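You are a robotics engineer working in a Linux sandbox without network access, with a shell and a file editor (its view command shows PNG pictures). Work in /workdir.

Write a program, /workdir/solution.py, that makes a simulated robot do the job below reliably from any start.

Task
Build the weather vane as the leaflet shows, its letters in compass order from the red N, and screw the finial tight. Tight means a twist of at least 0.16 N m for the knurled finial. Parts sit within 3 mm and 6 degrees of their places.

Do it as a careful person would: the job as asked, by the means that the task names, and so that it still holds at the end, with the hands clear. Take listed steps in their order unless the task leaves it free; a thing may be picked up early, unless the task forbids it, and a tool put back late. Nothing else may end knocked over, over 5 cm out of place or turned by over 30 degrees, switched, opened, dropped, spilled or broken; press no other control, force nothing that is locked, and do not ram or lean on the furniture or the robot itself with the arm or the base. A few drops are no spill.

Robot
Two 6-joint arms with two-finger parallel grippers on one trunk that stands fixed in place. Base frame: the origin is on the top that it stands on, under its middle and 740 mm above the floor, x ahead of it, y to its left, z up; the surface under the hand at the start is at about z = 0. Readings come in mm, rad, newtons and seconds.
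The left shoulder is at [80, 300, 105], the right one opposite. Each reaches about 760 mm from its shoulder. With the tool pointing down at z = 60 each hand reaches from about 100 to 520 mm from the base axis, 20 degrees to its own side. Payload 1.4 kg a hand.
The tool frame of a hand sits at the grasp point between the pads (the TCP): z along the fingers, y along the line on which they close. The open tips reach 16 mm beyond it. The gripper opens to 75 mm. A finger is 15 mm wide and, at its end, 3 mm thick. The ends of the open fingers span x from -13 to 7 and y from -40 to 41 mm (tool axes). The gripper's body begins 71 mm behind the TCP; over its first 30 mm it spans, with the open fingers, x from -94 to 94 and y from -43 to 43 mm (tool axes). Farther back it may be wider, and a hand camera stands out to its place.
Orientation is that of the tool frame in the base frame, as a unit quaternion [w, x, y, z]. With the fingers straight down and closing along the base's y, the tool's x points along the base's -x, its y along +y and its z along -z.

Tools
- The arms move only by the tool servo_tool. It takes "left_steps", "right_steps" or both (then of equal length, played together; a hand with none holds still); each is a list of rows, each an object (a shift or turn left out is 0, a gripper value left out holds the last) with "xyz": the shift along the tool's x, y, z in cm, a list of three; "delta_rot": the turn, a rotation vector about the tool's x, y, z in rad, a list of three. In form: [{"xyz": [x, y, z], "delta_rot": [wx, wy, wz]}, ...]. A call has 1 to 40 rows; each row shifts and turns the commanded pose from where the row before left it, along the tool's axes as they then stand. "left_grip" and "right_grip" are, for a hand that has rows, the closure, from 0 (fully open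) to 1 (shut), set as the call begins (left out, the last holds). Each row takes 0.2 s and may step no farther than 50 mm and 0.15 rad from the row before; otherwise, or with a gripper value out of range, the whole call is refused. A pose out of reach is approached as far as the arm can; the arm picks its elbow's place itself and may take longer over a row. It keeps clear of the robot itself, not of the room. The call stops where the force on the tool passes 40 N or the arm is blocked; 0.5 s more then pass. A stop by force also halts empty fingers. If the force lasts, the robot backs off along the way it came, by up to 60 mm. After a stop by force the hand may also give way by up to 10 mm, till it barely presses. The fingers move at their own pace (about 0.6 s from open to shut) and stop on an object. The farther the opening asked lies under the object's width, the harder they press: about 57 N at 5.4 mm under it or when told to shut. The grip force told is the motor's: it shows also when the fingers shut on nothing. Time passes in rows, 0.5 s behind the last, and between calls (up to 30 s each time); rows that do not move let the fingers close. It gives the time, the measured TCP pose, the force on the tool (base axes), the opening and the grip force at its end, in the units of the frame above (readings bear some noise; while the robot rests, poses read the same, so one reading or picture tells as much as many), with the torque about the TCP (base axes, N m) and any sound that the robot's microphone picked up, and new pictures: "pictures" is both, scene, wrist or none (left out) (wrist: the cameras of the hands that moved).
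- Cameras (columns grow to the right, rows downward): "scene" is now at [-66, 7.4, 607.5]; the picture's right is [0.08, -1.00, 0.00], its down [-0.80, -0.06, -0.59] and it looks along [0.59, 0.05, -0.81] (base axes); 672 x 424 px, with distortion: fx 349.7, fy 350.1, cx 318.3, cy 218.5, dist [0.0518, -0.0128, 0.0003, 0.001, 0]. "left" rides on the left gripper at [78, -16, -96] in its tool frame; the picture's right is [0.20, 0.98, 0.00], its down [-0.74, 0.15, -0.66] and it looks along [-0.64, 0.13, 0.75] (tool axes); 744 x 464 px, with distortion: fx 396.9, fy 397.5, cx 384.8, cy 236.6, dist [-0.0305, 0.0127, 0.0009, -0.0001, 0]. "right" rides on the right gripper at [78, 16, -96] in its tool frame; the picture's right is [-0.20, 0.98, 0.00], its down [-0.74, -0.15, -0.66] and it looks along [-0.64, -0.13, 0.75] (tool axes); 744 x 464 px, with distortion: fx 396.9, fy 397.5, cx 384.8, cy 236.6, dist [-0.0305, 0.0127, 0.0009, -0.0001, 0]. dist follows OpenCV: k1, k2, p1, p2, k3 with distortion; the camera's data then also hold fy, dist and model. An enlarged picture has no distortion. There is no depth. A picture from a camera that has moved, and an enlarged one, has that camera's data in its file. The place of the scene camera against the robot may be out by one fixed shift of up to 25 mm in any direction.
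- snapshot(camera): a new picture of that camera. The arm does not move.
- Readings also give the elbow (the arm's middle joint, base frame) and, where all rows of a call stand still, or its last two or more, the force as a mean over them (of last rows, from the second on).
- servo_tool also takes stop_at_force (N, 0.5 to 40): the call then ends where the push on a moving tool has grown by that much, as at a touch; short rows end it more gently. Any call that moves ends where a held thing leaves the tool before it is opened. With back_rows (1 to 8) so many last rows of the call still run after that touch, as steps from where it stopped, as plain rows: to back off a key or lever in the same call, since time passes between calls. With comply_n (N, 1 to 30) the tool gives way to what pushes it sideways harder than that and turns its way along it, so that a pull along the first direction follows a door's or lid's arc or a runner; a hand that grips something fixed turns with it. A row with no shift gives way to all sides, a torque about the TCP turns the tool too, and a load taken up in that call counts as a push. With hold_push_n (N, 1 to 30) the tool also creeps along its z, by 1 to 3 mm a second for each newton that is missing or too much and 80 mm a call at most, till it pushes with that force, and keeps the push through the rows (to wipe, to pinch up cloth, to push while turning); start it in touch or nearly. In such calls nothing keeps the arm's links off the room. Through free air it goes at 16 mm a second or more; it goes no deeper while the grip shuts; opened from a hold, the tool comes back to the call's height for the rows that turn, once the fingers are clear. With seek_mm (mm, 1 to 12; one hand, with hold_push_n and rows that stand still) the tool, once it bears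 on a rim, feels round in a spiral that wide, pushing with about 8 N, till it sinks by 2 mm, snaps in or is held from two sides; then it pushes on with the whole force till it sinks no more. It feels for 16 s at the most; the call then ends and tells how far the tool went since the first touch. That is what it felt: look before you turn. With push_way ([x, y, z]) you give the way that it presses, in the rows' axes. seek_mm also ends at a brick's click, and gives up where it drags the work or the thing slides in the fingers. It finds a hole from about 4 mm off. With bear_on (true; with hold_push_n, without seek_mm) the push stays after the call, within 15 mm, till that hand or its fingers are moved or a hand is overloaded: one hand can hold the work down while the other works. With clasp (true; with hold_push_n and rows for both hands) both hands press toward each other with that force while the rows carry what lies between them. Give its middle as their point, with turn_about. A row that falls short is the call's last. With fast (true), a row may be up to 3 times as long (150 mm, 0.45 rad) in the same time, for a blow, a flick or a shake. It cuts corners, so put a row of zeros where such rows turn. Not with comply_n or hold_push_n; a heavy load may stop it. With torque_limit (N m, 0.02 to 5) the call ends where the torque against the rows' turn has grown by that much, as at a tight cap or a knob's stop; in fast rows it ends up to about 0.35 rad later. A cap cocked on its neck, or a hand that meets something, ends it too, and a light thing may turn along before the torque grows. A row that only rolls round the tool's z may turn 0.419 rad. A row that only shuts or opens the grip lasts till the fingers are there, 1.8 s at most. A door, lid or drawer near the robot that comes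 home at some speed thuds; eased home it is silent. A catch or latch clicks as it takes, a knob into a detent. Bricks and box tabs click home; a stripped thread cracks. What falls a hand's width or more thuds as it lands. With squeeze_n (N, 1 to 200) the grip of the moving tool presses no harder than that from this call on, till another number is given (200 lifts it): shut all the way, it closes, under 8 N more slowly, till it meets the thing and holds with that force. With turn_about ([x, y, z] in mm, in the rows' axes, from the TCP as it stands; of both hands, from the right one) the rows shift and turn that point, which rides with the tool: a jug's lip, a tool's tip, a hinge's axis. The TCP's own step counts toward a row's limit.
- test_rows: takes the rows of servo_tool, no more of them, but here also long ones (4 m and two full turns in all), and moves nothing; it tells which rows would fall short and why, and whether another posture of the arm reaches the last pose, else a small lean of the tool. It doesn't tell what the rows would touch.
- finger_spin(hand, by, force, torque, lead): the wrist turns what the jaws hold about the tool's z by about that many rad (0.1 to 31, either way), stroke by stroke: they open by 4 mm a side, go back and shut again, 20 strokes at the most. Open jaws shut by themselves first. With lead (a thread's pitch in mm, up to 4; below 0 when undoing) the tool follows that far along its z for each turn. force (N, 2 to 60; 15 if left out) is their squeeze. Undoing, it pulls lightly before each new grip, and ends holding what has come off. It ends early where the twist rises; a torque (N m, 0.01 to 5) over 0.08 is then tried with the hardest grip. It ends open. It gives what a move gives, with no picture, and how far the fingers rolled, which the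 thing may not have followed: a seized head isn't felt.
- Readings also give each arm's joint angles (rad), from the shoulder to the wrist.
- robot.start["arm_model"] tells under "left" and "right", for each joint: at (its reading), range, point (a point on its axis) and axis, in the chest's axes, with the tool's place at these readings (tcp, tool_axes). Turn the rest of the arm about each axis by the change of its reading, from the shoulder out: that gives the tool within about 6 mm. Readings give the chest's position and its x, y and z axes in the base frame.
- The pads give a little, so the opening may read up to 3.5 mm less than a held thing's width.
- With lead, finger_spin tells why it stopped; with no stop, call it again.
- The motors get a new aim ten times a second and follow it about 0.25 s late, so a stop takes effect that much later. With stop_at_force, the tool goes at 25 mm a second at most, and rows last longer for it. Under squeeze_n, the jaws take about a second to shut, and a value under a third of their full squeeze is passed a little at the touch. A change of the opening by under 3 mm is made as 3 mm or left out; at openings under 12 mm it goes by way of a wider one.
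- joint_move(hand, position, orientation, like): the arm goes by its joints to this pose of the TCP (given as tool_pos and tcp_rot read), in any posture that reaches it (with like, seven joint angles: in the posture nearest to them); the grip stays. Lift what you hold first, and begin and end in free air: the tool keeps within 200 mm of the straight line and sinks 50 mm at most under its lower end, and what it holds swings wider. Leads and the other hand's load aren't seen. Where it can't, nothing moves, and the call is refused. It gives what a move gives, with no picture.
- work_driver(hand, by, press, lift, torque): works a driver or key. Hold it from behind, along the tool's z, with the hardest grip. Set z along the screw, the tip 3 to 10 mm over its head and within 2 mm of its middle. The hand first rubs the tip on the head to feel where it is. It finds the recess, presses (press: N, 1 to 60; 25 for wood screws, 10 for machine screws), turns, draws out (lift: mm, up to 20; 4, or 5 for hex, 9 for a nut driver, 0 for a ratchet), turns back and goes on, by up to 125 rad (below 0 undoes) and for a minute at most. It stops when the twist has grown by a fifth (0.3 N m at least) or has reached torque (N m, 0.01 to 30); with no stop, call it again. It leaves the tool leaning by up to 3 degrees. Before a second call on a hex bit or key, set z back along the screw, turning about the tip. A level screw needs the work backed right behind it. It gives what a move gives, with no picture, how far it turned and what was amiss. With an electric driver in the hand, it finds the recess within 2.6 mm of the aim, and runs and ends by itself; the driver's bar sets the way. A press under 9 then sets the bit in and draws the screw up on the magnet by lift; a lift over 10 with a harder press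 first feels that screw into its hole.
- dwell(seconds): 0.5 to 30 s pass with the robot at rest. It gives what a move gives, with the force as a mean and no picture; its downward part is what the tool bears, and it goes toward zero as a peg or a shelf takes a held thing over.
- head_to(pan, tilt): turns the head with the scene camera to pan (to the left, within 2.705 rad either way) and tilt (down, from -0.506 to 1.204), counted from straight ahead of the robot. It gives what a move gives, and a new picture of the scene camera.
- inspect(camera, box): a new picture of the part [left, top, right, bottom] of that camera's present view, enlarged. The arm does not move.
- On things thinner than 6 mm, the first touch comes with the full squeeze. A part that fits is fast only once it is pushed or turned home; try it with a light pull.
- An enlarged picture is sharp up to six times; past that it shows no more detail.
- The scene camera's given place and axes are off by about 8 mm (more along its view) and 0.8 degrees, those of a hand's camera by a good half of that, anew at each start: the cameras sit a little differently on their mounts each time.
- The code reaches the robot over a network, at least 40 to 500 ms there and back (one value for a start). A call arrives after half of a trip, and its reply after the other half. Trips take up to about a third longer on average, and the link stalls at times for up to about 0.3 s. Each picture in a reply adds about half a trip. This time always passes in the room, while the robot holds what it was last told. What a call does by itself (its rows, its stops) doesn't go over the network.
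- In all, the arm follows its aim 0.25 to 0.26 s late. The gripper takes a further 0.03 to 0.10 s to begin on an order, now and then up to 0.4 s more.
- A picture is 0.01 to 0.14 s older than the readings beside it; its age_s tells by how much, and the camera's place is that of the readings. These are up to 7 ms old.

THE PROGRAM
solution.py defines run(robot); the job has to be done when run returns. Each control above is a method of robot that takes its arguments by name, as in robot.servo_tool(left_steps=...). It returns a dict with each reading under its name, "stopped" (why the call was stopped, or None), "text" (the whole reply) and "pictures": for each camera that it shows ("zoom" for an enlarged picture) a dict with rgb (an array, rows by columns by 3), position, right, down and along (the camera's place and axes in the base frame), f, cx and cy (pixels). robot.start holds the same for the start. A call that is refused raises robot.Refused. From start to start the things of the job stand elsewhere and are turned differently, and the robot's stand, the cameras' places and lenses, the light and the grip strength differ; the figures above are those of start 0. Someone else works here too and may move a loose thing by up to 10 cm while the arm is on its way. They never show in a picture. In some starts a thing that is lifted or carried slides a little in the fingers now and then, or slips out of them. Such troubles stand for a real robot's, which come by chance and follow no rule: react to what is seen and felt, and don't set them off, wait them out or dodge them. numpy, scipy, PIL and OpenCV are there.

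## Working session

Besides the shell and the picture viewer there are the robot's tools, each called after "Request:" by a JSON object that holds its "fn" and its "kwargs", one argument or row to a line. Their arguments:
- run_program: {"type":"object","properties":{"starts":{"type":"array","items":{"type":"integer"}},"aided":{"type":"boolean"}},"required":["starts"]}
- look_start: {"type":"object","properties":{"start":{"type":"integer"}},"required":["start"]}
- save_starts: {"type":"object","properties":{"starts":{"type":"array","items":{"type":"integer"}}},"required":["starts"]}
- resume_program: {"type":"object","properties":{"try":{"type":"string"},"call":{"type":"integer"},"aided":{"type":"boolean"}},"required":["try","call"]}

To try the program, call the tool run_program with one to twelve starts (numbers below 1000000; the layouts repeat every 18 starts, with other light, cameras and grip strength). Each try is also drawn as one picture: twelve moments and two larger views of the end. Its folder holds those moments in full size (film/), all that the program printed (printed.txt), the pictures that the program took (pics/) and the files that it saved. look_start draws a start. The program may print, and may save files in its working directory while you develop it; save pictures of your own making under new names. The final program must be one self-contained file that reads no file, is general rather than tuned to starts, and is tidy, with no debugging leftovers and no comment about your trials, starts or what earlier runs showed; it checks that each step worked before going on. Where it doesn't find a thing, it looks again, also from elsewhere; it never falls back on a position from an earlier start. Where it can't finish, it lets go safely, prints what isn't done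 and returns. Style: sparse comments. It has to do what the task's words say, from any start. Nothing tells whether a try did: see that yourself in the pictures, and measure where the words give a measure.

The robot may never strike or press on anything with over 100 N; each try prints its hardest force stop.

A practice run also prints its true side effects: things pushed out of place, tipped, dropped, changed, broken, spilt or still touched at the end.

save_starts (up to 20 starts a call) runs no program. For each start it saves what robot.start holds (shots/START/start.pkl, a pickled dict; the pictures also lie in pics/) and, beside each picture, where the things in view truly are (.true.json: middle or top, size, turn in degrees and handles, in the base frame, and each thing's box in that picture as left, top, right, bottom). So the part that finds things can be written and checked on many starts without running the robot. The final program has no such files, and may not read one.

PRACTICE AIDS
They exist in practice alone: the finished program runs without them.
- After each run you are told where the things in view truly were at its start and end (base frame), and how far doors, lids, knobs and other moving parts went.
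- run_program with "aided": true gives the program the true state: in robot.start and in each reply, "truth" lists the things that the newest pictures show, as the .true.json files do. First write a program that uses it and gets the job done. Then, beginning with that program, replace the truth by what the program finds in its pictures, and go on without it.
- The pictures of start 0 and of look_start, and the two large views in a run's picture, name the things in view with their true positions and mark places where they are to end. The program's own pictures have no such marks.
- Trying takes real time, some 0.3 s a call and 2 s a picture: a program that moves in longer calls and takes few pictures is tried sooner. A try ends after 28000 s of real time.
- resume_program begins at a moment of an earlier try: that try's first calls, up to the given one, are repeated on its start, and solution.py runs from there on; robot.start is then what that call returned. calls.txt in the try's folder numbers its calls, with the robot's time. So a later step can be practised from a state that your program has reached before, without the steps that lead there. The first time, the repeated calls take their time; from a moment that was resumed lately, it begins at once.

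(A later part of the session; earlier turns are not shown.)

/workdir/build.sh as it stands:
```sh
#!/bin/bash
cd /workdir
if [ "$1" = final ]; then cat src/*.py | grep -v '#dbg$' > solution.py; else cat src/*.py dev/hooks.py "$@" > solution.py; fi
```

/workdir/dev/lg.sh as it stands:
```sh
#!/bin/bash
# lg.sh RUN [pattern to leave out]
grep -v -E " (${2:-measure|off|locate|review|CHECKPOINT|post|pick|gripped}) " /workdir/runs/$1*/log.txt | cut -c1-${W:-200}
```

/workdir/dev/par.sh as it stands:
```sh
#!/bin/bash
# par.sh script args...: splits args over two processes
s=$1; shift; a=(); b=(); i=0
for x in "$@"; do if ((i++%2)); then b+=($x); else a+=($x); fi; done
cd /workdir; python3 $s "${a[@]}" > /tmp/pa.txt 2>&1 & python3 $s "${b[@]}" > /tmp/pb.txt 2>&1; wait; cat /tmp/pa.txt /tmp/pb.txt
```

```bash
cd /workdir && time dev/par.sh dev/p2.py $(seq 0 17) | sort -n
```

```text
0 [395.  93.] 17s lonR7wNONE >fouR24 fouL9wNONE easL5w1 T68/135(5) T75/75(2) wesL4w2 T90/90(2) norL4w2 T-90/-135(2) T-45/-45(2) souL4w5 lonL3w2h14 thrL6w2 winR8w7 winL11wNONE T-45/-45(5) winR10w2 >braL10 braL2w2 fisR10w2 finR14w5 | l 9.5 90deg lean50
1 [381.  16.] 9s lonR7w2 fouR10w3 easL4w2 T-70/-105(5) T-45/-45(2) wesL4w2 T45/45(2) norL4w2 T-90/-135(2) T-45/-45(2) souL4w4 lonL4w2h14 thrR5w2 winR10w5 T60/60(5) winL9w3 NONE:wind  braL2w2 NONE:fish  finL15w5 | l 9.7 90deg lean50
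2 [220.  79.] 13s lonR7wNONE fouR10wNONE wesL3w1 norL5w2 souL10w2 T-90/-180(8) T-90/-90(9) easL4w3 lonL3w3h14 >thrR13 thrR6wNONE winR11wNONE winL12w2 T-60/-60(7) winR19wNONE braR3wNONE NONE:fish  >finL15 finL7w5 | r 9.5 90deg lean50
3 [336.  31.] 12s lonR7wNONE >fouR17 fouL9w12 wesL8w4 T-30/-45(2) norL4w2 T90/90(2) souL4w2 easL4w4 lonL3w2h14 >thrL15 thrR5wNONE winR11w4 T45/45(5) winL9wNONE >winR16 T80/120(7) T45/45(5) winL9wNONE braR2wNONE fisR14w6 - | l 9.5 90deg lean50
4 [ 518. -133.] 14s lonR7w3 >lonR13 fouR9w2 easL2w2 T-90/-90(7) norL2w2 T-90/-90(7) wesL2w2 T-90/-90(7) souL2w2 lonR3w3h14 thrR6w3 winR9w4 T-70/-105(5) winR11w2 T-50/-150(7) T-60/-90(5) winR15w1 braR3w2 fisR7w6 finR17w4 | r 10.7 78deg lean50
5 [342.  32.] 11s lonL7w2 fouR10wNONE easL2w1 norL7w2 souL5w2 T90/90(3) wesL5w2 lonL3w2h14 thrL8wNONE winR10w6 T-30/-30(5) winR10w2 >winR15 >winR15 T90/90(7) winL9wNONE braL3w2 fisR9w2h13 >finR13 finR5w3 | l 9.5 96deg lean50
6 [235. -16.] 12s lonR7w2 fouR10w3 wesL2w1 souL4w3 T70/105(3) T45/45(2) norL2w4 T60/90(2) easL3w4 lonR3w3h14 thrR6w3 >winR16 winL10wNONE >winR25 T-45/-45(5) winR11w2 >winR31 T70/105(5) T30/30(5) winR10w2 braR3w3 fisR15w4h13 finR8w4 | l 9.7 96deg lean50
7 [ 376. -103.] 10s lonR7w7 fouR10wNONE souL5w2 T30/30(2) wesL4w4 T90/90(2) norL3w4 T90/90(2) easL4w4 lonR3w7h14 thrL6wNONE winR7w3 T-75/-75(5) winR11w2 >winR25 T75/75(7) winL8w2 braR2w2 fisR6w5 >finL20 finL11w7 | r 9.5 90deg lean50
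8 [291.  97.] 21s lonL7w2 >fouL18 fouL9wNONE easL8w1 T80/120(5) T30/30(3) wesL5w2 T90/90(8) norL5w2 T-52/-105(2) T-60/-60(2) souL5w4 lonR3wNONEh14 >thrL19 thrL6w2 winR12wNONE >braR17 T70/105(6) T45/45(5) winR14wNONE >braR18 >winR19 winL12wNONE braR2wNONE fisR8w12 finL7wNONE | r 10.1 84deg lean50
9 [154.  72.] 21s lonR7wNONE fouR10wNONE easL4w2 T60/120(9) T60/60(5) wesL4w2 T30/90(10) T60/60(6) norL4w2 T-60/-120(3) T-30/-60(10) T-30/-30(3) souL5w2 lonR3wNONEh14 thrR6wNONE winL13w4 T-60/-90(7) >winR18 winR10wNONE >winR19 T68/135(8) T40/60(5) T30/30(7) winR10wNONE braR4wNONE fisR16wNONEh26 >finR20 finR7wNONE | l 12.1 72deg lean50
10 [195.  18.] 15s lonR7w6 >fouL17 fouL10w3 souL2w2 T40/60(4) wesL3w2 T80/120(5) T30/30(3) norL2w4 T60/90(2) T30/30(3) easL1w5 lonL3w7h14 thrR5w9 winL10wNONE T-45/-45(5) winR10w3 T-45/-45(9) winL14w8 braR5w9 NONE:fish  >finR14 finR5w11 | r 9.7 90deg lean50
11 [356.  38.] 14s lonL7w4 fouR10wNONE easL6w1 T105/105(6) wesL5w2 T75/75(2) norL5w2 T-80/-120(2) T-45/-45(2) souL6w5 lonL3w2h14 thrR6wNONE winR10w5 >braR17 >winR17 winL11wNONE >fisR18 T-45/-45(5) winR15w2 braL2wNONE fisR4w5 finR11w7 | l 9.6 90deg lean50
12 [184. 118.] 19s lonR7wNONE >fouL17 fouR9wNONE easL6w2 norL6w3 T45/45(6) souL5w2 T105/105(11) wesL4w2 lonR3wNONEh14 thrR5wNONE >braL12 >fisR14 T30/45(5) T15/15(8) winR12wNONE >winL23 >fisR15 T-70/-105(8) T-30/-45(9) winR11wNONE NONE:wind  braR3wNONE fisR6wNONE finR6wNONE | r 10.0 96deg lean50
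13 [307. 105.] 12s lonR7w6 fouR11w9h53 norL7w1 T30/30(5) T60/60(2) souL4w2 easL10w2 T90/90(6) wesL5w2 lonL3w2h14 >thrR13 thrL5w6 winR9wNONE T-60/-90(5) T-30/-30(5) winR8wNONE >winR18 T-80/-120(5) T-30/-30(6) winR11wNONE braR3wNONE fisR11wNONE NONE:finia | l 10.1 84deg lean50
14 [ 251. -113.] 10s lonL7wNONE fouR14w2h67 wesL5w2 norL5wNONE souL7wNONE T-82/-165(4) T-90/-90(6) easL3w10 lonL3wNONEh14 thrL6wNONE T-30/-30(5) winR6w3 winR11w2 winR16w7 braR6w2 fisR6w3 >finL17 finL6wNONE | l 10.1 84deg lean50
15 [550. -86.] 23s lonR8w2 >fisR19 fouR14w2 easL1w2 T70/105(2) T30/30(2) souL2w2 T60/90(2) T30/30(2) wesL2w2 T60/90(2) T30/30(2) norL3w2 >lonL9 lonR6w2 >thrR23 thrR13w2 winR10w2 >winR16 T-52/-105(5) T-45/-45(5) winR9wNONE >winR22 T55/165(7) T80/120(7) T30/30(6) winL9w4 braR8w3 fisR6w2 finL6w6 | r 15.5 60deg lean55
16 [139. 137.] 16s lonR7wNONE >fouL17 fouR9wNONE easL5w2 T45/135(6) T0/90(inf) wesL4w2 T60/90(10) norL6w3 T-80/-120(10) T-30/-30(2) souL5w2 lonR3wNONEh14 >thrL14 thrR5wNONE T40/60(5) T0/30(inf) winR11wNONE >winR21 >winR17 T-27/-120(10) T-60/-90(5) T-30/-30(15) winR10wNONE NONE:wind  braR4wNONE fisR14wNONE >finR22 finR9wNONE | r 13.5 60deg lean50
17 [242.  -8.] 10s lonR7wNONE fouL10w3 norL4w3 easL7w2 T30/30(2) souL5w2 T90/90(6) wesL4w2 lonR3w4h14 thrR5w3 winR10w6 T-60/-60(6) winR10w2 >winR19 T70/105(6) T30/30(5) winL10w5 braR3w3 fisR16wNONEh26 >finR18 finR5w4 | l 9.5 90deg lean50
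real	2m19.719s
user	4m20.652s
sys	0m0.431s
```

```bash
cd /workdir && ./build.sh && python3 -c "import ast;ast.parse(open('solution.py').read())" && python3 -m pyflakes solution.py 2>/dev/null | head
```

```text
(no output)
```

Request:
{"fn": "run_program", "kwargs": {
  "starts": [0,5,7,17]
}}

```text
start 0: the program ran to its end; ended at 1345 s after 907 calls; force stops 0; side effects: none; picture: runs/028_start0/film.png
truly, at the start (base frame, mm): weather vane foot middle [394.0, 93.0, 126.0], turned 110.0 degrees; long sleeve middle [373.0, 213.0, 25.0], turned 117.0 degrees; four-way hub middle [595.0, 72.0, 11.0], turned 19.0 degrees; north letter middle [393.0, 380.0, 44.0], turned 67.0 degrees; east letter middle [275.0, 430.0, 44.0], turned 67.0 degrees; south letter middle [452.0, 356.0, 44.0], turned 67.0 degrees; west letter middle [334.0, 405.0, 44.0], turned 67.0 degrees; long sleeve middle [152.0, 165.0, 25.0], turned -125.0 degrees; three-way hub middle [186.0, 92.0, 11.0], turned -77.0 degrees; wind cup middle [329.0, -304.0, 9.0], turned -79.0 degrees; wind cup middle [266.0, -49.0, 9.0], turned -25.0 degrees; wind cup middle [476.0, -160.0, 29.0], turned -133.0 degrees; brass sleeve middle [518.0, 103.0, 20.0], turned -14.0 degrees; copper fish pointer middle [524.0, -289.0, 16.0], turned 171.0 degrees; knurled finial middle [109.0, -124.0, 14.0], turned 162.0 degrees; letter rack middle [356.0, 375.0, 16.0], turned 67.0 degrees
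truly, at the end (base frame, mm): weather vane foot middle [394.0, 93.0, 126.0], turned 110.0 degrees; long sleeve middle [394.0, 92.0, 55.0], turned 108.0 degrees; four-way hub middle [394.0, 93.0, 91.0], turned -89.0 degrees; north letter middle [454.0, 94.0, 114.0], turned 1.0 degrees; east letter middle [395.0, 33.0, 114.0], turned -89.0 degrees; south letter middle [333.0, 92.0, 114.0], turned -179.0 degrees; west letter middle [392.0, 154.0, 114.0], turned 91.0 degrees; long sleeve middle [394.0, 93.0, 127.0], turned -152.0 degrees; three-way hub middle [392.0, 89.0, 163.0], turned -115.0 degrees; wind cup middle [366.0, 143.0, 177.0], turned 125.0 degrees; wind cup middle [451.0, 93.0, 177.0], turned 5.0 degrees; wind cup middle [480.0, -167.0, 21.0], turned -131.0 degrees; brass sleeve middle [518.0, 103.0, 20.0], turned -14.0 degrees; copper fish pointer middle [524.0, -289.0, 16.0], turned 171.0 degrees; knurled finial middle [109.0, -124.0, 14.0], turned 162.0 degrees; amber gift box middle [180.0, -950.0, 11.0], turned -10.0 degrees
Stopped: no hand gets at the wind cup.
Not fitted: brass sleeve, fish pointer, finial, wind cup - the finial is not tight.

start 5: the program ran to its end; ended at 1665 s after 1126 calls; force stops 0; side effects: none; picture: runs/028_start5/film.png
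truly, at the start (base frame, mm): weather vane foot middle [340.0, 31.0, 126.0], turned -109.0 degrees; long sleeve middle [105.0, 70.0, 25.0], turned -23.0 degrees; four-way hub middle [97.0, 137.0, 11.0], turned -20.0 degrees; north letter middle [394.0, 283.0, 44.0], turned 90.0 degrees; east letter middle [266.0, 283.0, 44.0], turned 90.0 degrees; south letter middle [458.0, 282.0, 44.0], turned 90.0 degrees; west letter middle [330.0, 283.0, 44.0], turned 90.0 degrees; long sleeve middle [403.0, 184.0, 25.0], turned 4.0 degrees; three-way hub middle [167.0, -188.0, 11.0], turned -1.0 degrees; wind cup middle [462.0, -126.0, 9.0], turned 74.0 degrees; wind cup middle [342.0, -375.0, 9.0], turned 22.0 degrees; wind cup middle [424.0, -305.0, 11.0], turned -168.0 degrees; brass sleeve middle [357.0, 149.0, 20.0], turned 56.0 degrees; copper fish pointer middle [519.0, -127.0, 16.0], turned 73.0 degrees; knurled finial middle [206.0, -30.0, 14.0], turned -48.0 degrees; letter rack middle [362.0, 263.0, 16.0], turned 90.0 degrees
truly, at the end (base frame, mm): weather vane foot middle [340.0, 32.0, 126.0], turned -109.0 degrees; long sleeve middle [340.0, 31.0, 127.0], turned -131.0 degrees; four-way hub middle [340.0, 31.0, 91.0], turned -7.0 degrees; north letter middle [400.0, 24.0, 114.0], turned -7.0 degrees; east letter middle [333.0, -29.0, 114.0], turned -97.0 degrees; south letter middle [280.0, 38.0, 114.0], turned 173.0 degrees; west letter middle [347.0, 91.0, 114.0], turned 83.0 degrees; long sleeve middle [340.0, 31.0, 55.0], turned 95.0 degrees; three-way hub middle [342.0, 34.0, 163.0], turned 51.0 degrees; wind cup middle [380.0, 72.0, 178.0], turned 51.0 degrees; wind cup middle [285.0, 46.0, 178.0], turned 171.0 degrees; wind cup middle [355.0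, -24.0, 178.0], turned -69.0 degrees; brass sleeve middle [340.0, 32.0, 194.0], turned 82.0 degrees; copper fish pointer middle [334.0, 33.0, 227.0], turned -13.0 degrees; knurled finial middle [340.0, 32.0, 263.0], turned -78.0 degrees
The weather vane is built and its finial is tight.

start 7: the program ran to its end; ended at 1147 s after 803 calls; force stops 0; side effects: none; picture: runs/028_start7/film.png
truly, at the start (base frame, mm): weather vane foot middle [374.0, -103.0, 126.0], turned -107.0 degrees; long sleeve middle [466.0, 69.0, 25.0], turned -110.0 degrees; four-way hub middle [404.0, 63.0, 11.0], turned 76.0 degrees; north letter middle [413.0, 270.0, 44.0], turned 95.0 degrees; east letter middle [286.0, 260.0, 44.0], turned 95.0 degrees; south letter middle [477.0, 276.0, 44.0], turned 95.0 degrees; west letter middle [350.0, 265.0, 44.0], turned 95.0 degrees; long sleeve middle [106.0, 116.0, 25.0], turned 174.0 degrees; three-way hub middle [155.0, -194.0, 11.0], turned 71.0 degrees; wind cup middle [510.0, -155.0, 9.0], turned -100.0 degrees; wind cup middle [398.0, -421.0, 12.0], turned -85.0 degrees; brass sleeve middle [189.0, -75.0, 20.0], turned 157.0 degrees; copper fish pointer middle [594.0, -321.0, 16.0], turned -62.0 degrees; knurled finial middle [231.0, 56.0, 14.0], turned -58.0 degrees; letter rack middle [383.0, 248.0, 16.0], turned 95.0 degrees; wind cup rack middle [383.0, -340.0, 22.0], turned -93.0 degrees
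truly, at the end (base frame, mm): weather vane foot middle [374.0, -103.0, 126.0], turned -107.0 degrees; long sleeve middle [375.0, -103.0, 127.0], turned -79.0 degrees; four-way hub middle [375.0, -103.0, 91.0], turned 71.0 degrees; north letter middle [354.0, -160.0, 114.0], turned -109.0 degrees; east letter middle [317.0, -84.0, 114.0], turned 161.0 degrees; south letter middle [395.0, -46.0, 114.0], turned 71.0 degrees; west letter middle [432.0, -123.0, 114.0], turned -19.0 degrees; long sleeve middle [375.0, -103.0, 55.0], turned 79.0 degrees; three-way hub middle [376.0, -100.0, 163.0], turned 48.0 degrees; wind cup middle [510.0, -155.0, 9.0], turned -100.0 degrees; wind cup middle [319.0, -86.0, 177.0], turned 168.0 degrees; wind cup middle [416.0, -64.0, 178.0], turned 48.0 degrees; brass sleeve middle [189.0, -75.0, 20.0], turned 157.0 degrees; copper fish pointer middle [594.0, -321.0, 16.0], turned -62.0 degrees; knurled finial middle [231.0, 56.0, 14.0], turned -58.0 degrees
Stopped: no hand gets at the wind cup.
Not fitted: brass sleeve, fish pointer, finial, wind cup - the finial is not tight.

start 17: the program ran to its end; ended at 1779 s after 1194 calls; force stops 0; side effects: none; picture: runs/028_start17/film.png
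truly, at the start (base frame, mm): weather vane foot middle [242.0, -8.0, 126.0], turned -97.0 degrees; long sleeve middle [474.0, 109.0, 25.0], turned 74.0 degrees; four-way hub middle [501.0, 26.0, 11.0], turned 83.0 degrees; north letter middle [436.0, 312.0, 44.0], turned 95.0 degrees; east letter middle [308.0, 302.0, 44.0], turned 95.0 degrees; south letter middle [500.0, 317.0, 44.0], turned 95.0 degrees; west letter middle [372.0, 307.0, 44.0], turned 95.0 degrees; long sleeve middle [214.0, 313.0, 25.0], turned -30.0 degrees; three-way hub middle [598.0, -325.0, 11.0], turned 150.0 degrees; wind cup middle [500.0, -174.0, 9.0], turned 111.0 degrees; wind cup middle [256.0, -232.0, 12.0], turned 71.0 degrees; wind cup middle [449.0, -385.0, 9.0], turned -166.0 degrees; brass sleeve middle [230.0, -143.0, 20.0], turned 8.0 degrees; copper fish pointer middle [610.0, -250.0, 14.0], turned 116.0 degrees; knurled finial middle [398.0, 2.0, 14.0], turned 147.0 degrees; letter rack middle [406.0, 290.0, 16.0], turned 95.0 degrees
truly, at the end (base frame, mm): weather vane foot middle [242.0, -8.0, 126.0], turned -97.0 degrees; long sleeve middle [242.0, -8.0, 55.0], turned 72.0 degrees; four-way hub middle [242.0, -8.0, 91.0], turned -45.0 degrees; north letter middle [200.0, 35.0, 114.0], turned 135.0 degrees; east letter middle [285.0, 35.0, 114.0], turned 45.0 degrees; south letter middle [285.0, -50.0, 114.0], turned -45.0 degrees; west letter middle [199.0, -50.0, 114.0], turned -135.0 degrees; long sleeve middle [242.0, -8.0, 127.0], turned -29.0 degrees; three-way hub middle [244.0, -12.0, 163.0], turned -70.0 degrees; wind cup middle [283.0, 32.0, 178.0], turned 50.0 degrees; wind cup middle [187.0, 7.0, 178.0], turned 170.0 degrees; wind cup middle [257.0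, -63.0, 178.0], turned -70.0 degrees; brass sleeve middle [242.0, -8.0, 194.0], turned 8.0 degrees; copper fish pointer middle [249.0, -7.0, 227.0], turned -175.0 degrees; knurled finial middle [242.0, -8.0, 263.0], turned -33.0 degrees
The weather vane is built and its finial is tight.
```

```bash
cd /workdir; for s in 0 5 7 17; do echo == $s; W=150 dev/lg.sh 028_start$s/ 'measure|off|locate|review|CHECKPOINT|post|pick|gripped|turn|width|stroke|mount|rack|examine|eye|DELIVER' 2>/dev/null | head -0; grep -E " (PLAN|TROUBLE|STOP|END|STROKES|swept|seated) " runs/028_start$s/log.txt | cut -c1-130; done
```

```text
== 0
128s c40 i5 PLAN long sleeve left slide 7.39 18 0 0
224s c99 i22 seated long sleeve 0.92 [-0.06 0.15 -0.47] [0.17 -0.53 -0.48]
224s c99 i22 PLAN four-way hub right slide 19.5 14.6 53.3 0
314s c149 i38 seated four-way hub 0.89 [0.1 0.33 -0.6] [0.28 -0.47 2.98]
315s c149 i38 PLAN east letter left peg 4.46 6 0 0
420s c203 i63 seated east letter 0.73 [-0.14 0.05 0.17] [0.74 -0.24 0.32]
421s c203 i63 PLAN west letter left peg 8.37 6 0 120
456s c217 i68 swept 60 [1.41 -0 53.9] 0.36
456s c217 i68 TROUBLE the four-way hub is not seen after its turn
480s c232 i69 PLAN west letter left peg 7.32 6 0 60
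517s c246 i74 swept 60 [1.54 0 59] 0.52
517s c246 i74 PLAN west letter left peg 3.89 6 0 0
608s c306 i91 seated west letter 0.8 [-0.24 0.39 0.08] [0.39 -0.1 -0.1]
609s c306 i91 PLAN south letter left peg 8.43 6 0 0
668s c353 i104 seated south letter 0.85 [0.08 -0.3 -0.52] [-0.03 0.62 -0.25]
668s c353 i104 PLAN north letter left peg 8.18 6 0 105
719s c372 i112 swept 105 [-0 -2.58 99.2] 0.41
719s c372 i112 TROUBLE the four-way hub is not seen after its turn
735s c387 i113 PLAN north letter left peg 4.33 6 0 0
799s c431 i132 seated north letter 0.75 [-0.72 0.2 0.14] [-0.09 0.05 0.1]
800s c431 i132 PLAN long sleeve right slide 3.53 18 13.8 0
876s c486 i150 seated long sleeve 0.9 [-0.11 -0.11 0.01] [-0.03 -0.17 0.11]
876s c486 i150 PLAN three-way hub left slide 5.76 14.6 0 0
951s c540 i166 seated three-way hub 0.89 [-0.37 0.09 0.07] [-0.34 -0.24 -0.49]
975s c546 i172 PLAN wind cup left peg 5.6 12.5 0 0
996s c563 i178 TROUBLE the fingers missed the wind cup
1026s c582 i181 PLAN wind cup left peg 10.5 6 0 0
1090s c632 i197 seated wind cup 0.86 [-0.37 0.27 -0.13] [-0.02 0.25 -0.49]
1090s c632 i197 PLAN wind cup right peg 11.2 6 0 0
1239s c745 i231 TROUBLE the wind cup does not go in
1349s c824 i248 seated wind cup 0.9 [-0.01 0.02 -0.05] [0.48 0.14 0.85]
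1349s c824 i248 TROUBLE no hand gets at the wind cup
1377s c842 i251 TROUBLE no hand gets at the wind cup
1401s c858 i254 TROUBLE no hand gets at the wind cup
1426s c874 i257 TROUBLE no hand gets at the wind cup
1451s c890 i260 TROUBLE no hand gets at the wind cup
1472s c906 i263 TROUBLE no hand gets at the wind cup
1475s c907 i263 END no hand gets at the wind cup 1345.2
== 5
110s c42 i5 PLAN long sleeve right slide 7.39 18 0 0
194s c94 i25 seated long sleeve 0.87 [-0.49 -0.26 -0.46] [-0.14 -0.47 -2.77]
194s c94 i25 PLAN four-way hub right slide 9.58 14.6 0 0
266s c139 i40 seated four-way hub 0.83 [-0.15 0.18 0.33] [-0.31 -0.67 -0.33]
267s c139 i40 PLAN east letter left peg 1.73 6 0 0
283s c150 i47 TROUBLE the east letter is not where it was
350s c174 i56 PLAN south letter left peg 1.57 6 0 0
437s c221 i95 seated south letter 0.74 [-0.03 -0.11 -0.27] [0.35 0.24 -0.08]
438s c221 i95 PLAN east letter left peg 6.29 6 0 0
508s c258 i119 seated east letter 0.72 [0.07 -0.07 -0.02] [-0.31 0.15 0.6]
508s c258 i119 PLAN west letter left peg 7.13 6 0 105
558s c276 i125 swept 105 [1.78 1.78 96.6] 0.18
558s c276 i125 TROUBLE the four-way hub is not seen after its turn
577s c292 i126 PLAN west letter left peg 3.39 6 0 0
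654s c349 i146 seated west letter 0.84 [-0.05 0.01 0.07] [0.4 0.02 -0.09]
654s c349 i146 PLAN north letter left peg 6.18 6 0 0
732s c410 i170 seated north letter 0.74 [-0.24 0.3 0.06] [-0.46 -0.06 0.18]
733s c410 i170 PLAN long sleeve right slide 2.97 18 13.8 0
806s c472 i190 seated long sleeve 0.95 [0.02 -0.1 -4.36] [-0.13 -0.15 -1.96]
806s c472 i190 PLAN three-way hub left slide 6.69 14.6 0 0
861s c512 i203 seated three-way hub 0.87 [-0.02 0.57 1.24] [-0.28 -0.25 -0.34]
886s c518 i209 PLAN wind cup right peg 10.6 6 0 0
932s c560 i222 seated wind cup 0.87 [-0.04 -0.15 -0.24] [0.27 0.3 0.15]
933s c560 i222 PLAN wind cup right peg 12.2 6 0 -30
963s c578 i229 swept -30 [0.65 0 -24.7] 0.55
963s c578 i229 PLAN wind cup right peg 9.34 6 0 0
1017s c619 i251 seated wind cup 0.88 [-0 -0.26 -0.11] [0.02 -0.2 0.04]
1018s c619 i251 PLAN wind cup right lay 16.9 6 0 0
1051s c645 i259 PLAN wind cup left peg 12.6 6 0 75
1087s c662 i266 swept 75 [-1.02 -1.77 78.3] 0.68
1088s c662 i266 PLAN wind cup left peg 8.99 6 0 0
1193s c745 i301 TROUBLE the wind cup does not go in
1266s c797 i312 seated wind cup 0.86 [-0.35 0.29 0.34] [-1.04 -0.06 -0.11]
1267s c797 i312 PLAN brass sleeve left slide 4.64 18 0 0
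1335s c851 i330 seated brass sleeve 0.9 [0.03 -0 -0.16] [0.34 -0.12 1.03]
1345s c854 i333 PLAN fish pointer right lay 11.9 20 0 0
1368s c875 i340 PLAN fish pointer left slide 5.11 20 0 0
1417s c915 i355 seated fish pointer 0.72 [0.13 0.18 0.45] [0.27 0.34 -0.01]
1426s c917 i357 PLAN finial right screw 7.74 28 0 0
1484s c956 i375 seated finial 0.84 [-0.04 0.22 -0.36] [0.36 -0.45 -2.01]
1484s c956 i375 STROKES left 9.28 102 366
1909s c1084 i390 STOP stopped in row 31 (left hand): the torque grew by the amount asked; the commanded pose is now the measured o
1923s c1092 i391 STOP stopped in row 9 (left hand): the torque grew by the amount asked; the commanded pose is now the measured on
1934s c1100 i392 STOP stopped in row 10 (left hand): the torque grew by the amount asked; the commanded pose is now the measured o
1946s c1108 i393 STOP stopped in row 10 (left hand): the torque grew by the amount asked; the commanded pose is now the measured o
1965s c1126 i394 END None 1663
== 7
109s c42 i6 PLAN long sleeve right slide 7.39 18 0 0
216s c105 i26 seated long sleeve 0.86 [-0 -0.12 0.05] [-0.07 -0.57 3.95]
216s c105 i26 PLAN four-way hub right slide 9.46 14.6 0 0
299s c161 i44 seated four-way hub 0.87 [-0.37 0.12 -0.17] [0.02 -0.54 -0.56]
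300s c161 i44 PLAN south letter left peg 5.02 6 0 0
424s c230 i105 seated south letter 0.75 [-0.21 0.07 0.17] [-0.04 0.16 -0.2]
424s c230 i105 PLAN west letter left peg 5.8 6 0 30
450s c246 i111 swept 30 [-0 0.8 30.5] 0.47
450s c246 i111 PLAN west letter left peg 4.05 6 0 0
584s c334 i137 seated west letter 0.86 [0.05 0.35 -0.22] [-0.49 0.27 -0.1]
584s c334 i137 PLAN north letter left peg 5.99 6 0 0
644s c375 i154 seated north letter 0.76 [-0.79 -0.1 0.06] [0.29 -0.19 0.24]
645s c375 i154 PLAN east letter left peg 8.3 6 0 -150
686s c393 i163 swept -100 [-2.63 -0 -101.3] 0.41
686s c393 i163 TROUBLE the four-way hub is not seen after its turn
706s c409 i164 PLAN east letter left peg 7.57 6 0 0
787s c472 i182 seated east letter 0.74 [0.34 0.22 0.3] [-0.07 0.53 0.51]
788s c472 i182 PLAN long sleeve right slide 2.97 18 13.8 0
881s c550 i213 seated long sleeve 0.94 [0 0.02 0.24] [-0.56 -0.07 -0.16]
881s c550 i213 PLAN three-way hub left slide 5.92 14.6 0 0
941s c596 i230 seated three-way hub 0.85 [2.4 -1.47 -3.22] [0.26 -0.32 6.8]
964s c602 i236 PLAN wind cup right peg 6.47 6 0 0
1024s c648 i250 seated wind cup 0.8 [-0.18 -0.16 -0.5] [0.18 -0.22 0.2]
1024s c648 i250 PLAN wind cup right peg 14.5 6 0 -105
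1061s c665 i256 swept -70 [1.86 0 -71.1] 0.66
1061s c665 i256 PLAN wind cup right peg 11 6 0 0
1134s c721 i277 seated wind cup 0.87 [-0.27 -0.05 -0.13] [0.37 0.29 -0.02]
1135s c721 i277 TROUBLE no hand gets at the wind cup
1161s c738 i280 TROUBLE no hand gets at the wind cup
1183s c754 i283 TROUBLE no hand gets at the wind cup
1204s c770 i286 TROUBLE no hand gets at the wind cup
1228s c786 i289 TROUBLE no hand gets at the wind cup
1251s c802 i292 TROUBLE no hand gets at the wind cup
1255s c803 i292 END no hand gets at the wind cup 1147.3
== 17
118s c40 i5 PLAN long sleeve right slide 7.39 18 0 0
227s c113 i26 seated long sleeve 0.91 [-0.47 -0.19 -0.23] [0.03 -0.19 3.1]
228s c113 i26 PLAN four-way hub left slide 9.46 14.6 0 0
308s c170 i48 seated four-way hub 0.87 [0.19 -0.14 -0.47] [-0.17 -0.33 0.01]
309s c170 i48 PLAN east letter left peg 4.2 6 0 0
406s c233 i72 seated east letter 0.74 [0.06 0.43 0.06] [-0.06 -0.01 0.31]
407s c233 i72 PLAN north letter left peg 7.23 6 0 -105
447s c251 i78 swept -70 [1.88 -0 -71.7] 0.41
447s c251 i78 TROUBLE the four-way hub is not seen after its turn
467s c266 i79 PLAN north letter left peg 4.77 6 0 0
553s c315 i111 seated north letter 0.84 [0.06 0.16 0.24] [0.17 -0.08 -0.26]
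554s c315 i111 PLAN west letter left peg 7.1 6 0 -120
598s c333 i117 swept -80 [1.35 1.35 -72.9] 0.44
598s c333 i117 PLAN west letter left peg 4.92 6 0 0
661s c380 i131 seated west letter 0.87 [0.15 -0.13 0.26] [0.33 -0.22 0.34]
661s c380 i131 PLAN south letter left peg 8.57 6 0 105
695s c395 i137 swept 105 [0 -2.49 95.9] 0.59
696s c395 i137 PLAN south letter left peg 4.82 6 0 0
764s c446 i161 seated south letter 0.67 [-0.04 0.7 -0.21] [1.96 -0.17 0.14]
765s c446 i161 PLAN long sleeve right slide 2.97 18 13.8 0
823s c492 i176 seated long sleeve 0.89 [0.03 0.05 -0.18] [0.12 -0.13 1.25]
823s c492 i176 PLAN three-way hub right slide 5.48 14.6 0 0
880s c539 i190 seated three-way hub 0.87 [-0.12 0.44 -0.16] [0.15 -0.68 -0.31]
901s c545 i196 PLAN wind cup right peg 11.2 6 0 0
991s c627 i219 seated wind cup 0.87 [-0.63 0.02 -0.15] [0.32 0.16 -0.13]
992s c627 i219 PLAN wind cup right peg 13.1 6 0 -60
1025s c642 i224 swept -60 [-0.69 -1.19 -52.6] 0.75
1025s c642 i224 PLAN wind cup right peg 9.99 6 0 0
1088s c686 i247 seated wind cup 0.9 [-0.32 -0.41 -0.26] [0.01 0.08 0.13]
1088s c686 i247 PLAN wind cup right lay 19.4 6 0 0
1120s c715 i256 PLAN wind cup left peg 14.5 6 0 90
1154s c730 i261 swept 60 [-0.69 1.19 52.7] 0.62
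1155s c730 i261 PLAN wind cup left peg 13 6 0 45
1191s c747 i268 swept 45 [-0.56 0.97 42.8] 0.77
1191s c747 i268 PLAN wind cup left peg 10.4 6 0 0
1268s c803 i286 seated wind cup 0.87 [-0.38 -0.04 0.25] [1.07 0.06 0.14]
1268s c803 i286 PLAN brass sleeve right slide 2.52 18 0 0
1322s c850 i301 seated brass sleeve 0.95 [0.13 0.32 -0.13] [-0.34 -0.22 1.51]
1330s c853 i304 PLAN fish pointer right slide 14.3 6 26 0
1386s c899 i319 seated fish pointer 0.85 [0.13 0.13 -0.48] [-0.22 -0.37 12.3]
1400s c903 i323 PLAN finial left lay 20.9 28 0 0
1410s c913 i332 TROUBLE the finial lies otherwise than was thought
1431s c930 i333 PLAN finial right lay 23.2 28 0 0
1464s c960 i353 PLAN finial right screw 9.34 28 0 0
1536s c1003 i379 seated finial 0.86 [-0.05 -0.21 -1.81] [0.52 -0.29 0.78]
1536s c1003 i379 STROKES left 9.52 90 354
1978s c1152 i397 STOP stopped in row 15 (left hand): the torque grew by the amount asked; the commanded pose is now the measured o
1986s c1160 i398 STOP stopped in row 4 (left hand): the torque grew by the amount asked; the commanded pose is now the measured on
1994s c1168 i399 STOP stopped in row 4 (left hand): the torque grew by the amount asked; the commanded pose is now the measured on
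2002s c1176 i400 STOP stopped in row 4 (left hand): the torque grew by the amount asked; the commanded pose is now the measured on
2021s c1194 i401 END None 1776.9
```

View /workdir/runs/028_start5/film.png

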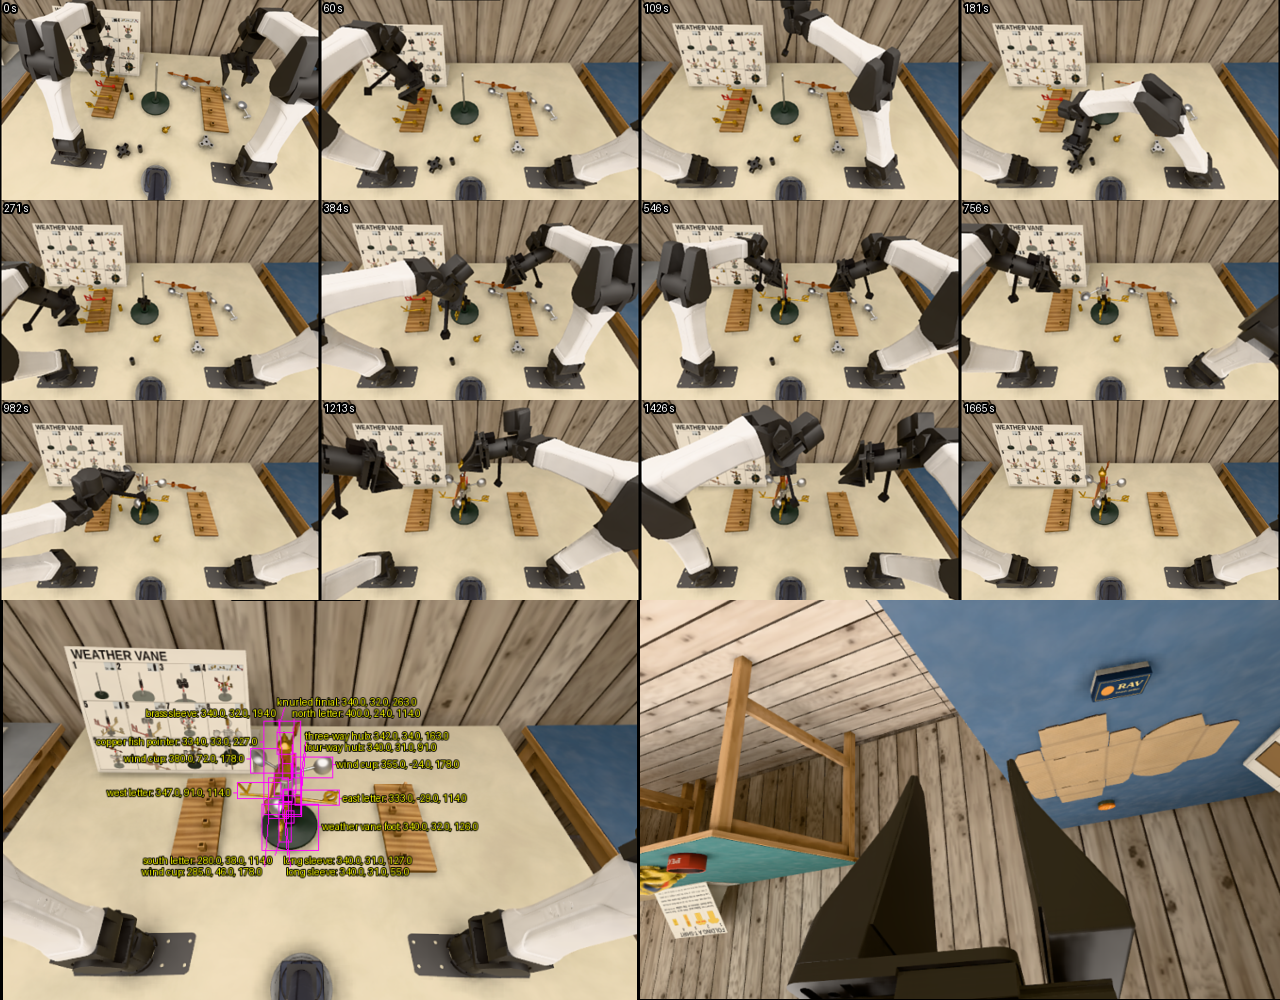

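```bash
cd /workdir && cat dev/fake.py; cat src/d_hand.py | sed -n 1,110p; ls runs/028_start0/ck* runs/028_start7/ck* | tr '\n' ' '
```

```text
# loads a checkpoint with a motionless fake robot, to try planning offline
exec(open('/workdir/dev/vis.py').read()); exec(open('/workdir/dev/hooks.py').read())
import tempfile
def fake(run,call):
    d=glob.glob(f'/workdir/runs/{run}*')[0]; os.chdir(tempfile.mkdtemp())
    class R: pass
    r=R(); r.start=pickle.load(open('/workdir/shots/0/start.pkl','rb')); r.Refused=Exception
    return restore(r,f'{d}/ck{call}.pkl')[0]


# ---------------------------------------------------------------- the robot's own shape, and clearance

def make_finger(side):
    """From sections (z, x of the sloping edge, y of the inner face, y of the back), tip first."""
    def slab(*sections):
        return Piece([(x, side * y, z) for z, back, inner, outer in sections for x in (back, 6.7) for y in (inner, outer)])

    tip, knee, waist = (16, -5.4, 0, 2.9), (-9.6, -27.3, 0.6, 7.4), (-37, -51, 2.7, 18.6)
    heel = Piece([(x, side * y, z) for x, z in ((-51, -37), (-93, -51), (-93, -62), (-51, -62)) for y in (3, 19 if z > -40 else 27)])
    solid = Solid([slab(tip, knee), slab(knee, waist), slab(waist, (-52, -51, 3, 27), (-62, -51, 3, 27)), heel])
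    solid.sharp[:], solid.exact = False, solid.P[:, 2] > -30
    return solid


def make_body(side):
    lens = pose((78, -16 * side, -96), np.c_[unit((0.2 * side, 0.98, 0)), unit((-0.74, 0.15 * side, -0.66)), unit((-0.64, 0.13 * side, 0.75))])
    return Solid([box((-46, 0, -75.5), vec(104, 100, 27)), lathe([(30, -166), (30, -89)], 12, pose((-44, 0, 0))),
                  box((-82, 0, -100), vec(24, 34, 26)), box(apply(lens, (0, 0, -12)), vec(25, 25, 25), lens[:3, :3]),
                  Piece([(x, y + d, z + e) for x, y, z in ((-18, 0, -120), (80, -17 * side, -108)) for d in (-7, 7) for e in (-7, 7)])],
                 step=50)


class Field:
    """Distance from a solid, sampled on a grid."""

    def __init__(self, solid, cell, pad):
        self.low, self.cell = solid.points.min(0) - pad, cell
        self.shape = ((solid.points.max(0) + pad - self.low) / cell).astype(int)
        inside = np.zeros(self.shape, bool)
        for p in solid.pieces:
            a, b = (((x - self.low) / cell).astype(int) for x in (p.points.min(0), p.points.max(0) + 2 * cell))
            cells = np.stack(grid(*map(np.arange, a, b)), 1)
            inside[tuple(cells[p.depth(cells * cell + self.low) < 0.3 * cell].T)] = True
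        self.values = ((ndimage.distance_transform_edt(~inside) - ndimage.distance_transform_edt(inside)) * cell).astype(np.float32)

    def at(self, x, y, z):
        i = [np.clip((v - low) / self.cell + 0.5, 0, n - 1).astype(int) for v, low, n in zip((x, y, z), self.low, self.shape)]
        return self.values[tuple(i)]


FINGERS = {s: make_finger(s) for s in (1, -1)}
BODIES = {hand: make_body(s) for hand, s in SIDE.items()}
FINGER_FIELD, BODY_FIELD = Field(FINGERS[1], 1.0, 45), Field(BODIES['left'], 2.0, 50)
POLE = beads((0, 0, 0), (-50, 0, 620), 50)
FAR = 35.0
COLUMNS = np.vstack([beads(base + 20 * EZ, base + 110 * EZ, 52) for base in BASE.values()])


def hand_gaps(P, opening, side=1.0):
    """Distances of points, given in tool axes, from the fingers and from the hand's body."""
    x, y, z = P[..., 0], P[..., 1], P[..., 2]
    return FINGER_FIELD.at(x, abs(y) - opening / 2, z), BODY_FIELD.at(x, y * side, z)


def arm_balls(hand, Q):
    """Centres and radii of balls that cover the links (the first eleven) and the hand."""
    s, e, w, H, T = arm_points(hand, Q)
    t = np.linspace(0, 1, 5)[1:, None]
    wrist = apply(H, [(0, 0, 0), (-55, 0, 0), (0, 0, -40)])
    palm = apply(T, [(-44, 0, -125), (-20, 0, -65), (-70, 0, -70), (0, 0, -5), (85, -17 * SIDE[hand], -104), (35, 0, -112)])
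    centres = np.concatenate([s[:, None] + (e - s)[:, None] * t, e[:, None] + (w - e)[:, None] * t, wrist, palm], 1)
    return centres, vec(52, 52, 52, 60, 58, 52, 48, 48, 40, 52, 42, 45, 66, 62, 45, 24, 30)


class Obstacles:
    """Small balls on the table, big balls for the rest of the robot, and the wall."""

    def __init__(self, small, big, wall):
        self.small, self.big, self.wall = small, big, wall
        self.tree = cKDTree(small[:, :3])

    def nearest(self, P):
        d, i = self.tree.query(P, 3, distance_upper_bound=100)
        return (d - np.append(self.small[:, 3], 0)[i]).min(-1)

    def of_load(self, balls, poses):
        """Gap between a part at each pose and the other things."""
        return np.minimum(FAR, (self.nearest(apply(poses, balls[:, :3])) - balls[:, 3]).min(1))

    def of_arm(self, hand, Q, opening, load=None):
        """Gap around the arm at each posture; load holds the balls of a carried part, in tool axes."""
        if len(Q) > 150:
            openings = np.broadcast_to(opening, len(Q))
            return np.concatenate([self.of_arm(hand, Q[k:k + 150], openings[k:k + 150], load) for k in range(0, len(Q), 150)])
        if not len(Q):
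            return np.zeros(0)
        T, opening = fk(hand, Q), np.broadcast_to(opening, len(Q))[:, None]
        centres, radii = arm_balls(hand, Q)
        links = centres[:, :11]
        gaps = [self.nearest(links) - radii[:11] - 5, links[..., 2] - radii[:11], self.wall - centres[..., 0] - radii,
                ball_gaps(centres, radii, self.big), body_gaps(hand, Q, opening),
                apply(T, BODIES[hand].points)[..., 2] - 3]
        for s, finger in FINGERS.items():
            gaps.append(apply(T, finger.points)[..., 2] + s * opening / 2 * T[:, 2, 1:2] + 1 + np.minimum(finger.points[:, 2], 0) / 25)
        middle = apply(T, [(0, 0, -75)])[:, 0]
        near = self.small[((self.small[:, :3] > middle.min(0) - 160) & (self.small[:, :3] < middle.max(0) + 160)).all(1)]
        if len(near):
            fingers, body = hand_gaps(apply(inv(T), near[:, :3]), opening, SIDE[hand])
            gaps.append(np.minimum(fingers, body - 2.5) - near[:, 3])
        if load is not None:
            P = apply(T, load[:, :3])
            gaps += [self.nearest(P) - load[:, 3], P[..., 2] - load[:, 3], self.wall - P[..., 0],
                     ball_gaps(P, load[:, 3], np.vstack([self.big, COLUMNS]))]
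        return np.minimum(FAR, np.min([g.min(1) for g in gaps], 0))


def ball_gaps(centres, radii, balls):
    return (np.linalg.norm(centres[:, :, None] - balls[:, :3], axis=3) - balls[:, 3]).min(2) - radii
runs/028_start0/ck149.pkl runs/028_start0/ck203.pkl runs/028_start0/ck232.pkl runs/028_start0/ck246.pkl runs/028_start0/ck306.pkl runs/028_start0/ck353.pkl runs/028_start0/ck387.pkl runs/028_start0/ck40.pkl runs/028_start0/ck431.pkl runs/028_start0/ck486.pkl runs/028_start0/ck540.pkl runs/028_start0/ck542.pkl runs/028_start0/ck544.pkl runs/028_start0/ck546.pkl runs/028_start0/ck580.pkl runs/028_start0/ck582.pkl runs/028_start0/ck632.pkl runs/028_start0/ck762.pkl runs/028_start0/ck824.pkl runs/028_start0/ck840.pkl runs/028_start0/ck842.pkl runs/028_start0/ck856.pkl runs/028_start0/ck858.pkl runs/028_start0/ck872.pkl runs/028_start0/ck874.pkl runs/028_start0/ck888.pkl runs/028_start0/ck890.pkl runs/028_start0/ck904.pkl runs/028_start0/ck906.pkl runs/028_start0/ck99.pkl runs/028_start7/ck105.pkl runs/028_start7/ck161.pkl runs/028_start7/ck230.pkl runs/028_start7/ck246.pkl runs/028_start7/ck334.pkl runs/028_start7/ck375.pkl runs/028_start7/ck409.pkl runs/028_start7/ck42.pkl runs/028_start7/ck472.pkl runs/028_start7/ck550.pkl runs/028_start7/ck596.pkl runs/028_start7/ck598.pkl runs/028_start7/ck600.pkl runs/028_start7/ck602.pkl runs/028_start7/ck648.pkl runs/028_start7/ck665.pkl runs/028_start7/ck721.pkl runs/028_start7/ck736.pkl runs/028_start7/ck738.pkl runs/028_start7/ck752.pkl runs/028_start7/ck754.pkl runs/028_start7/ck768.pkl runs/028_start7/ck770.pkl runs/028_start7/ck784.pkl runs/028_start7/ck786.pkl runs/028_start7/ck800.pkl runs/028_start7/ck802.pkl 
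```

```bash
cd /workdir && python3 - <<'EOF'
import cv2,glob,numpy as np
a=cv2.imread(sorted(glob.glob('runs/028_start0/i*_examine.jpg'))[-1]); b=cv2.imread(sorted(glob.glob('runs/028_start7/i*_examine.jpg'))[-1])
cv2.imwrite('/tmp/m.png',np.vstack([a,b]))
EOF
grep examine runs/028_start0/log.txt | tail -3 | cut -c1-250;  grep examine runs/028_start7/log.txt | tail -3 | cut -c1-250
```

```text
1426s c874 i256 examine wind cup (0.72 0.72 0.72 0.71 0.44 0.4 0.41 0.72 0.46 0.33 0.17 0.18 0.16) [3.11 1.78] [510.6 -144.5 18.6] [0.19 0.98 0]
1451s c890 i259 examine wind cup (0.67 0.67 0.67 0.29 0.22 0.26 0.24 0.67 0.68 0.53 0.13 0.16 0.17) [0.66 0.6] [510.1 -144.2 18.8] [0.19 0.98 -0.01]
1472s c906 i262 examine wind cup (0.69 0.69 0.45 0.45 0.2 0.3 0.34 0.68 0.69 0.55 0.15 0.15 0.16) [1.34 0.53] [511.2 -144.8 18.2] [0.19 0.98 -0.01]
1204s c770 i285 examine wind cup (0.68 0.68 0.68 0.5 0.18 0.05 0.19 0.5 0.49 0.68 0.1 0.1 0.1) [0.31 0.46] [524 -121.1 7.13] [0.19 0.98 -0.01]
1228s c786 i288 examine wind cup (0.68 0.69 0.51 0.5 0.68 0.68 0.68 0.68 0.5 0.51 0.04 0.03 0.05) [0.14 0.16] [524 -121.1 7.26] [0.19 0.98 -0.01]
1251s c802 i291 examine wind cup (0.64 0.64 0.54 0.53 0.64 0.64 0.64 0.47 0.64 0.49 0.05 0.04 0.05) [0.21 0.14] [524.1 -121.1 7.07] [0.19 0.98 -0.01]
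```

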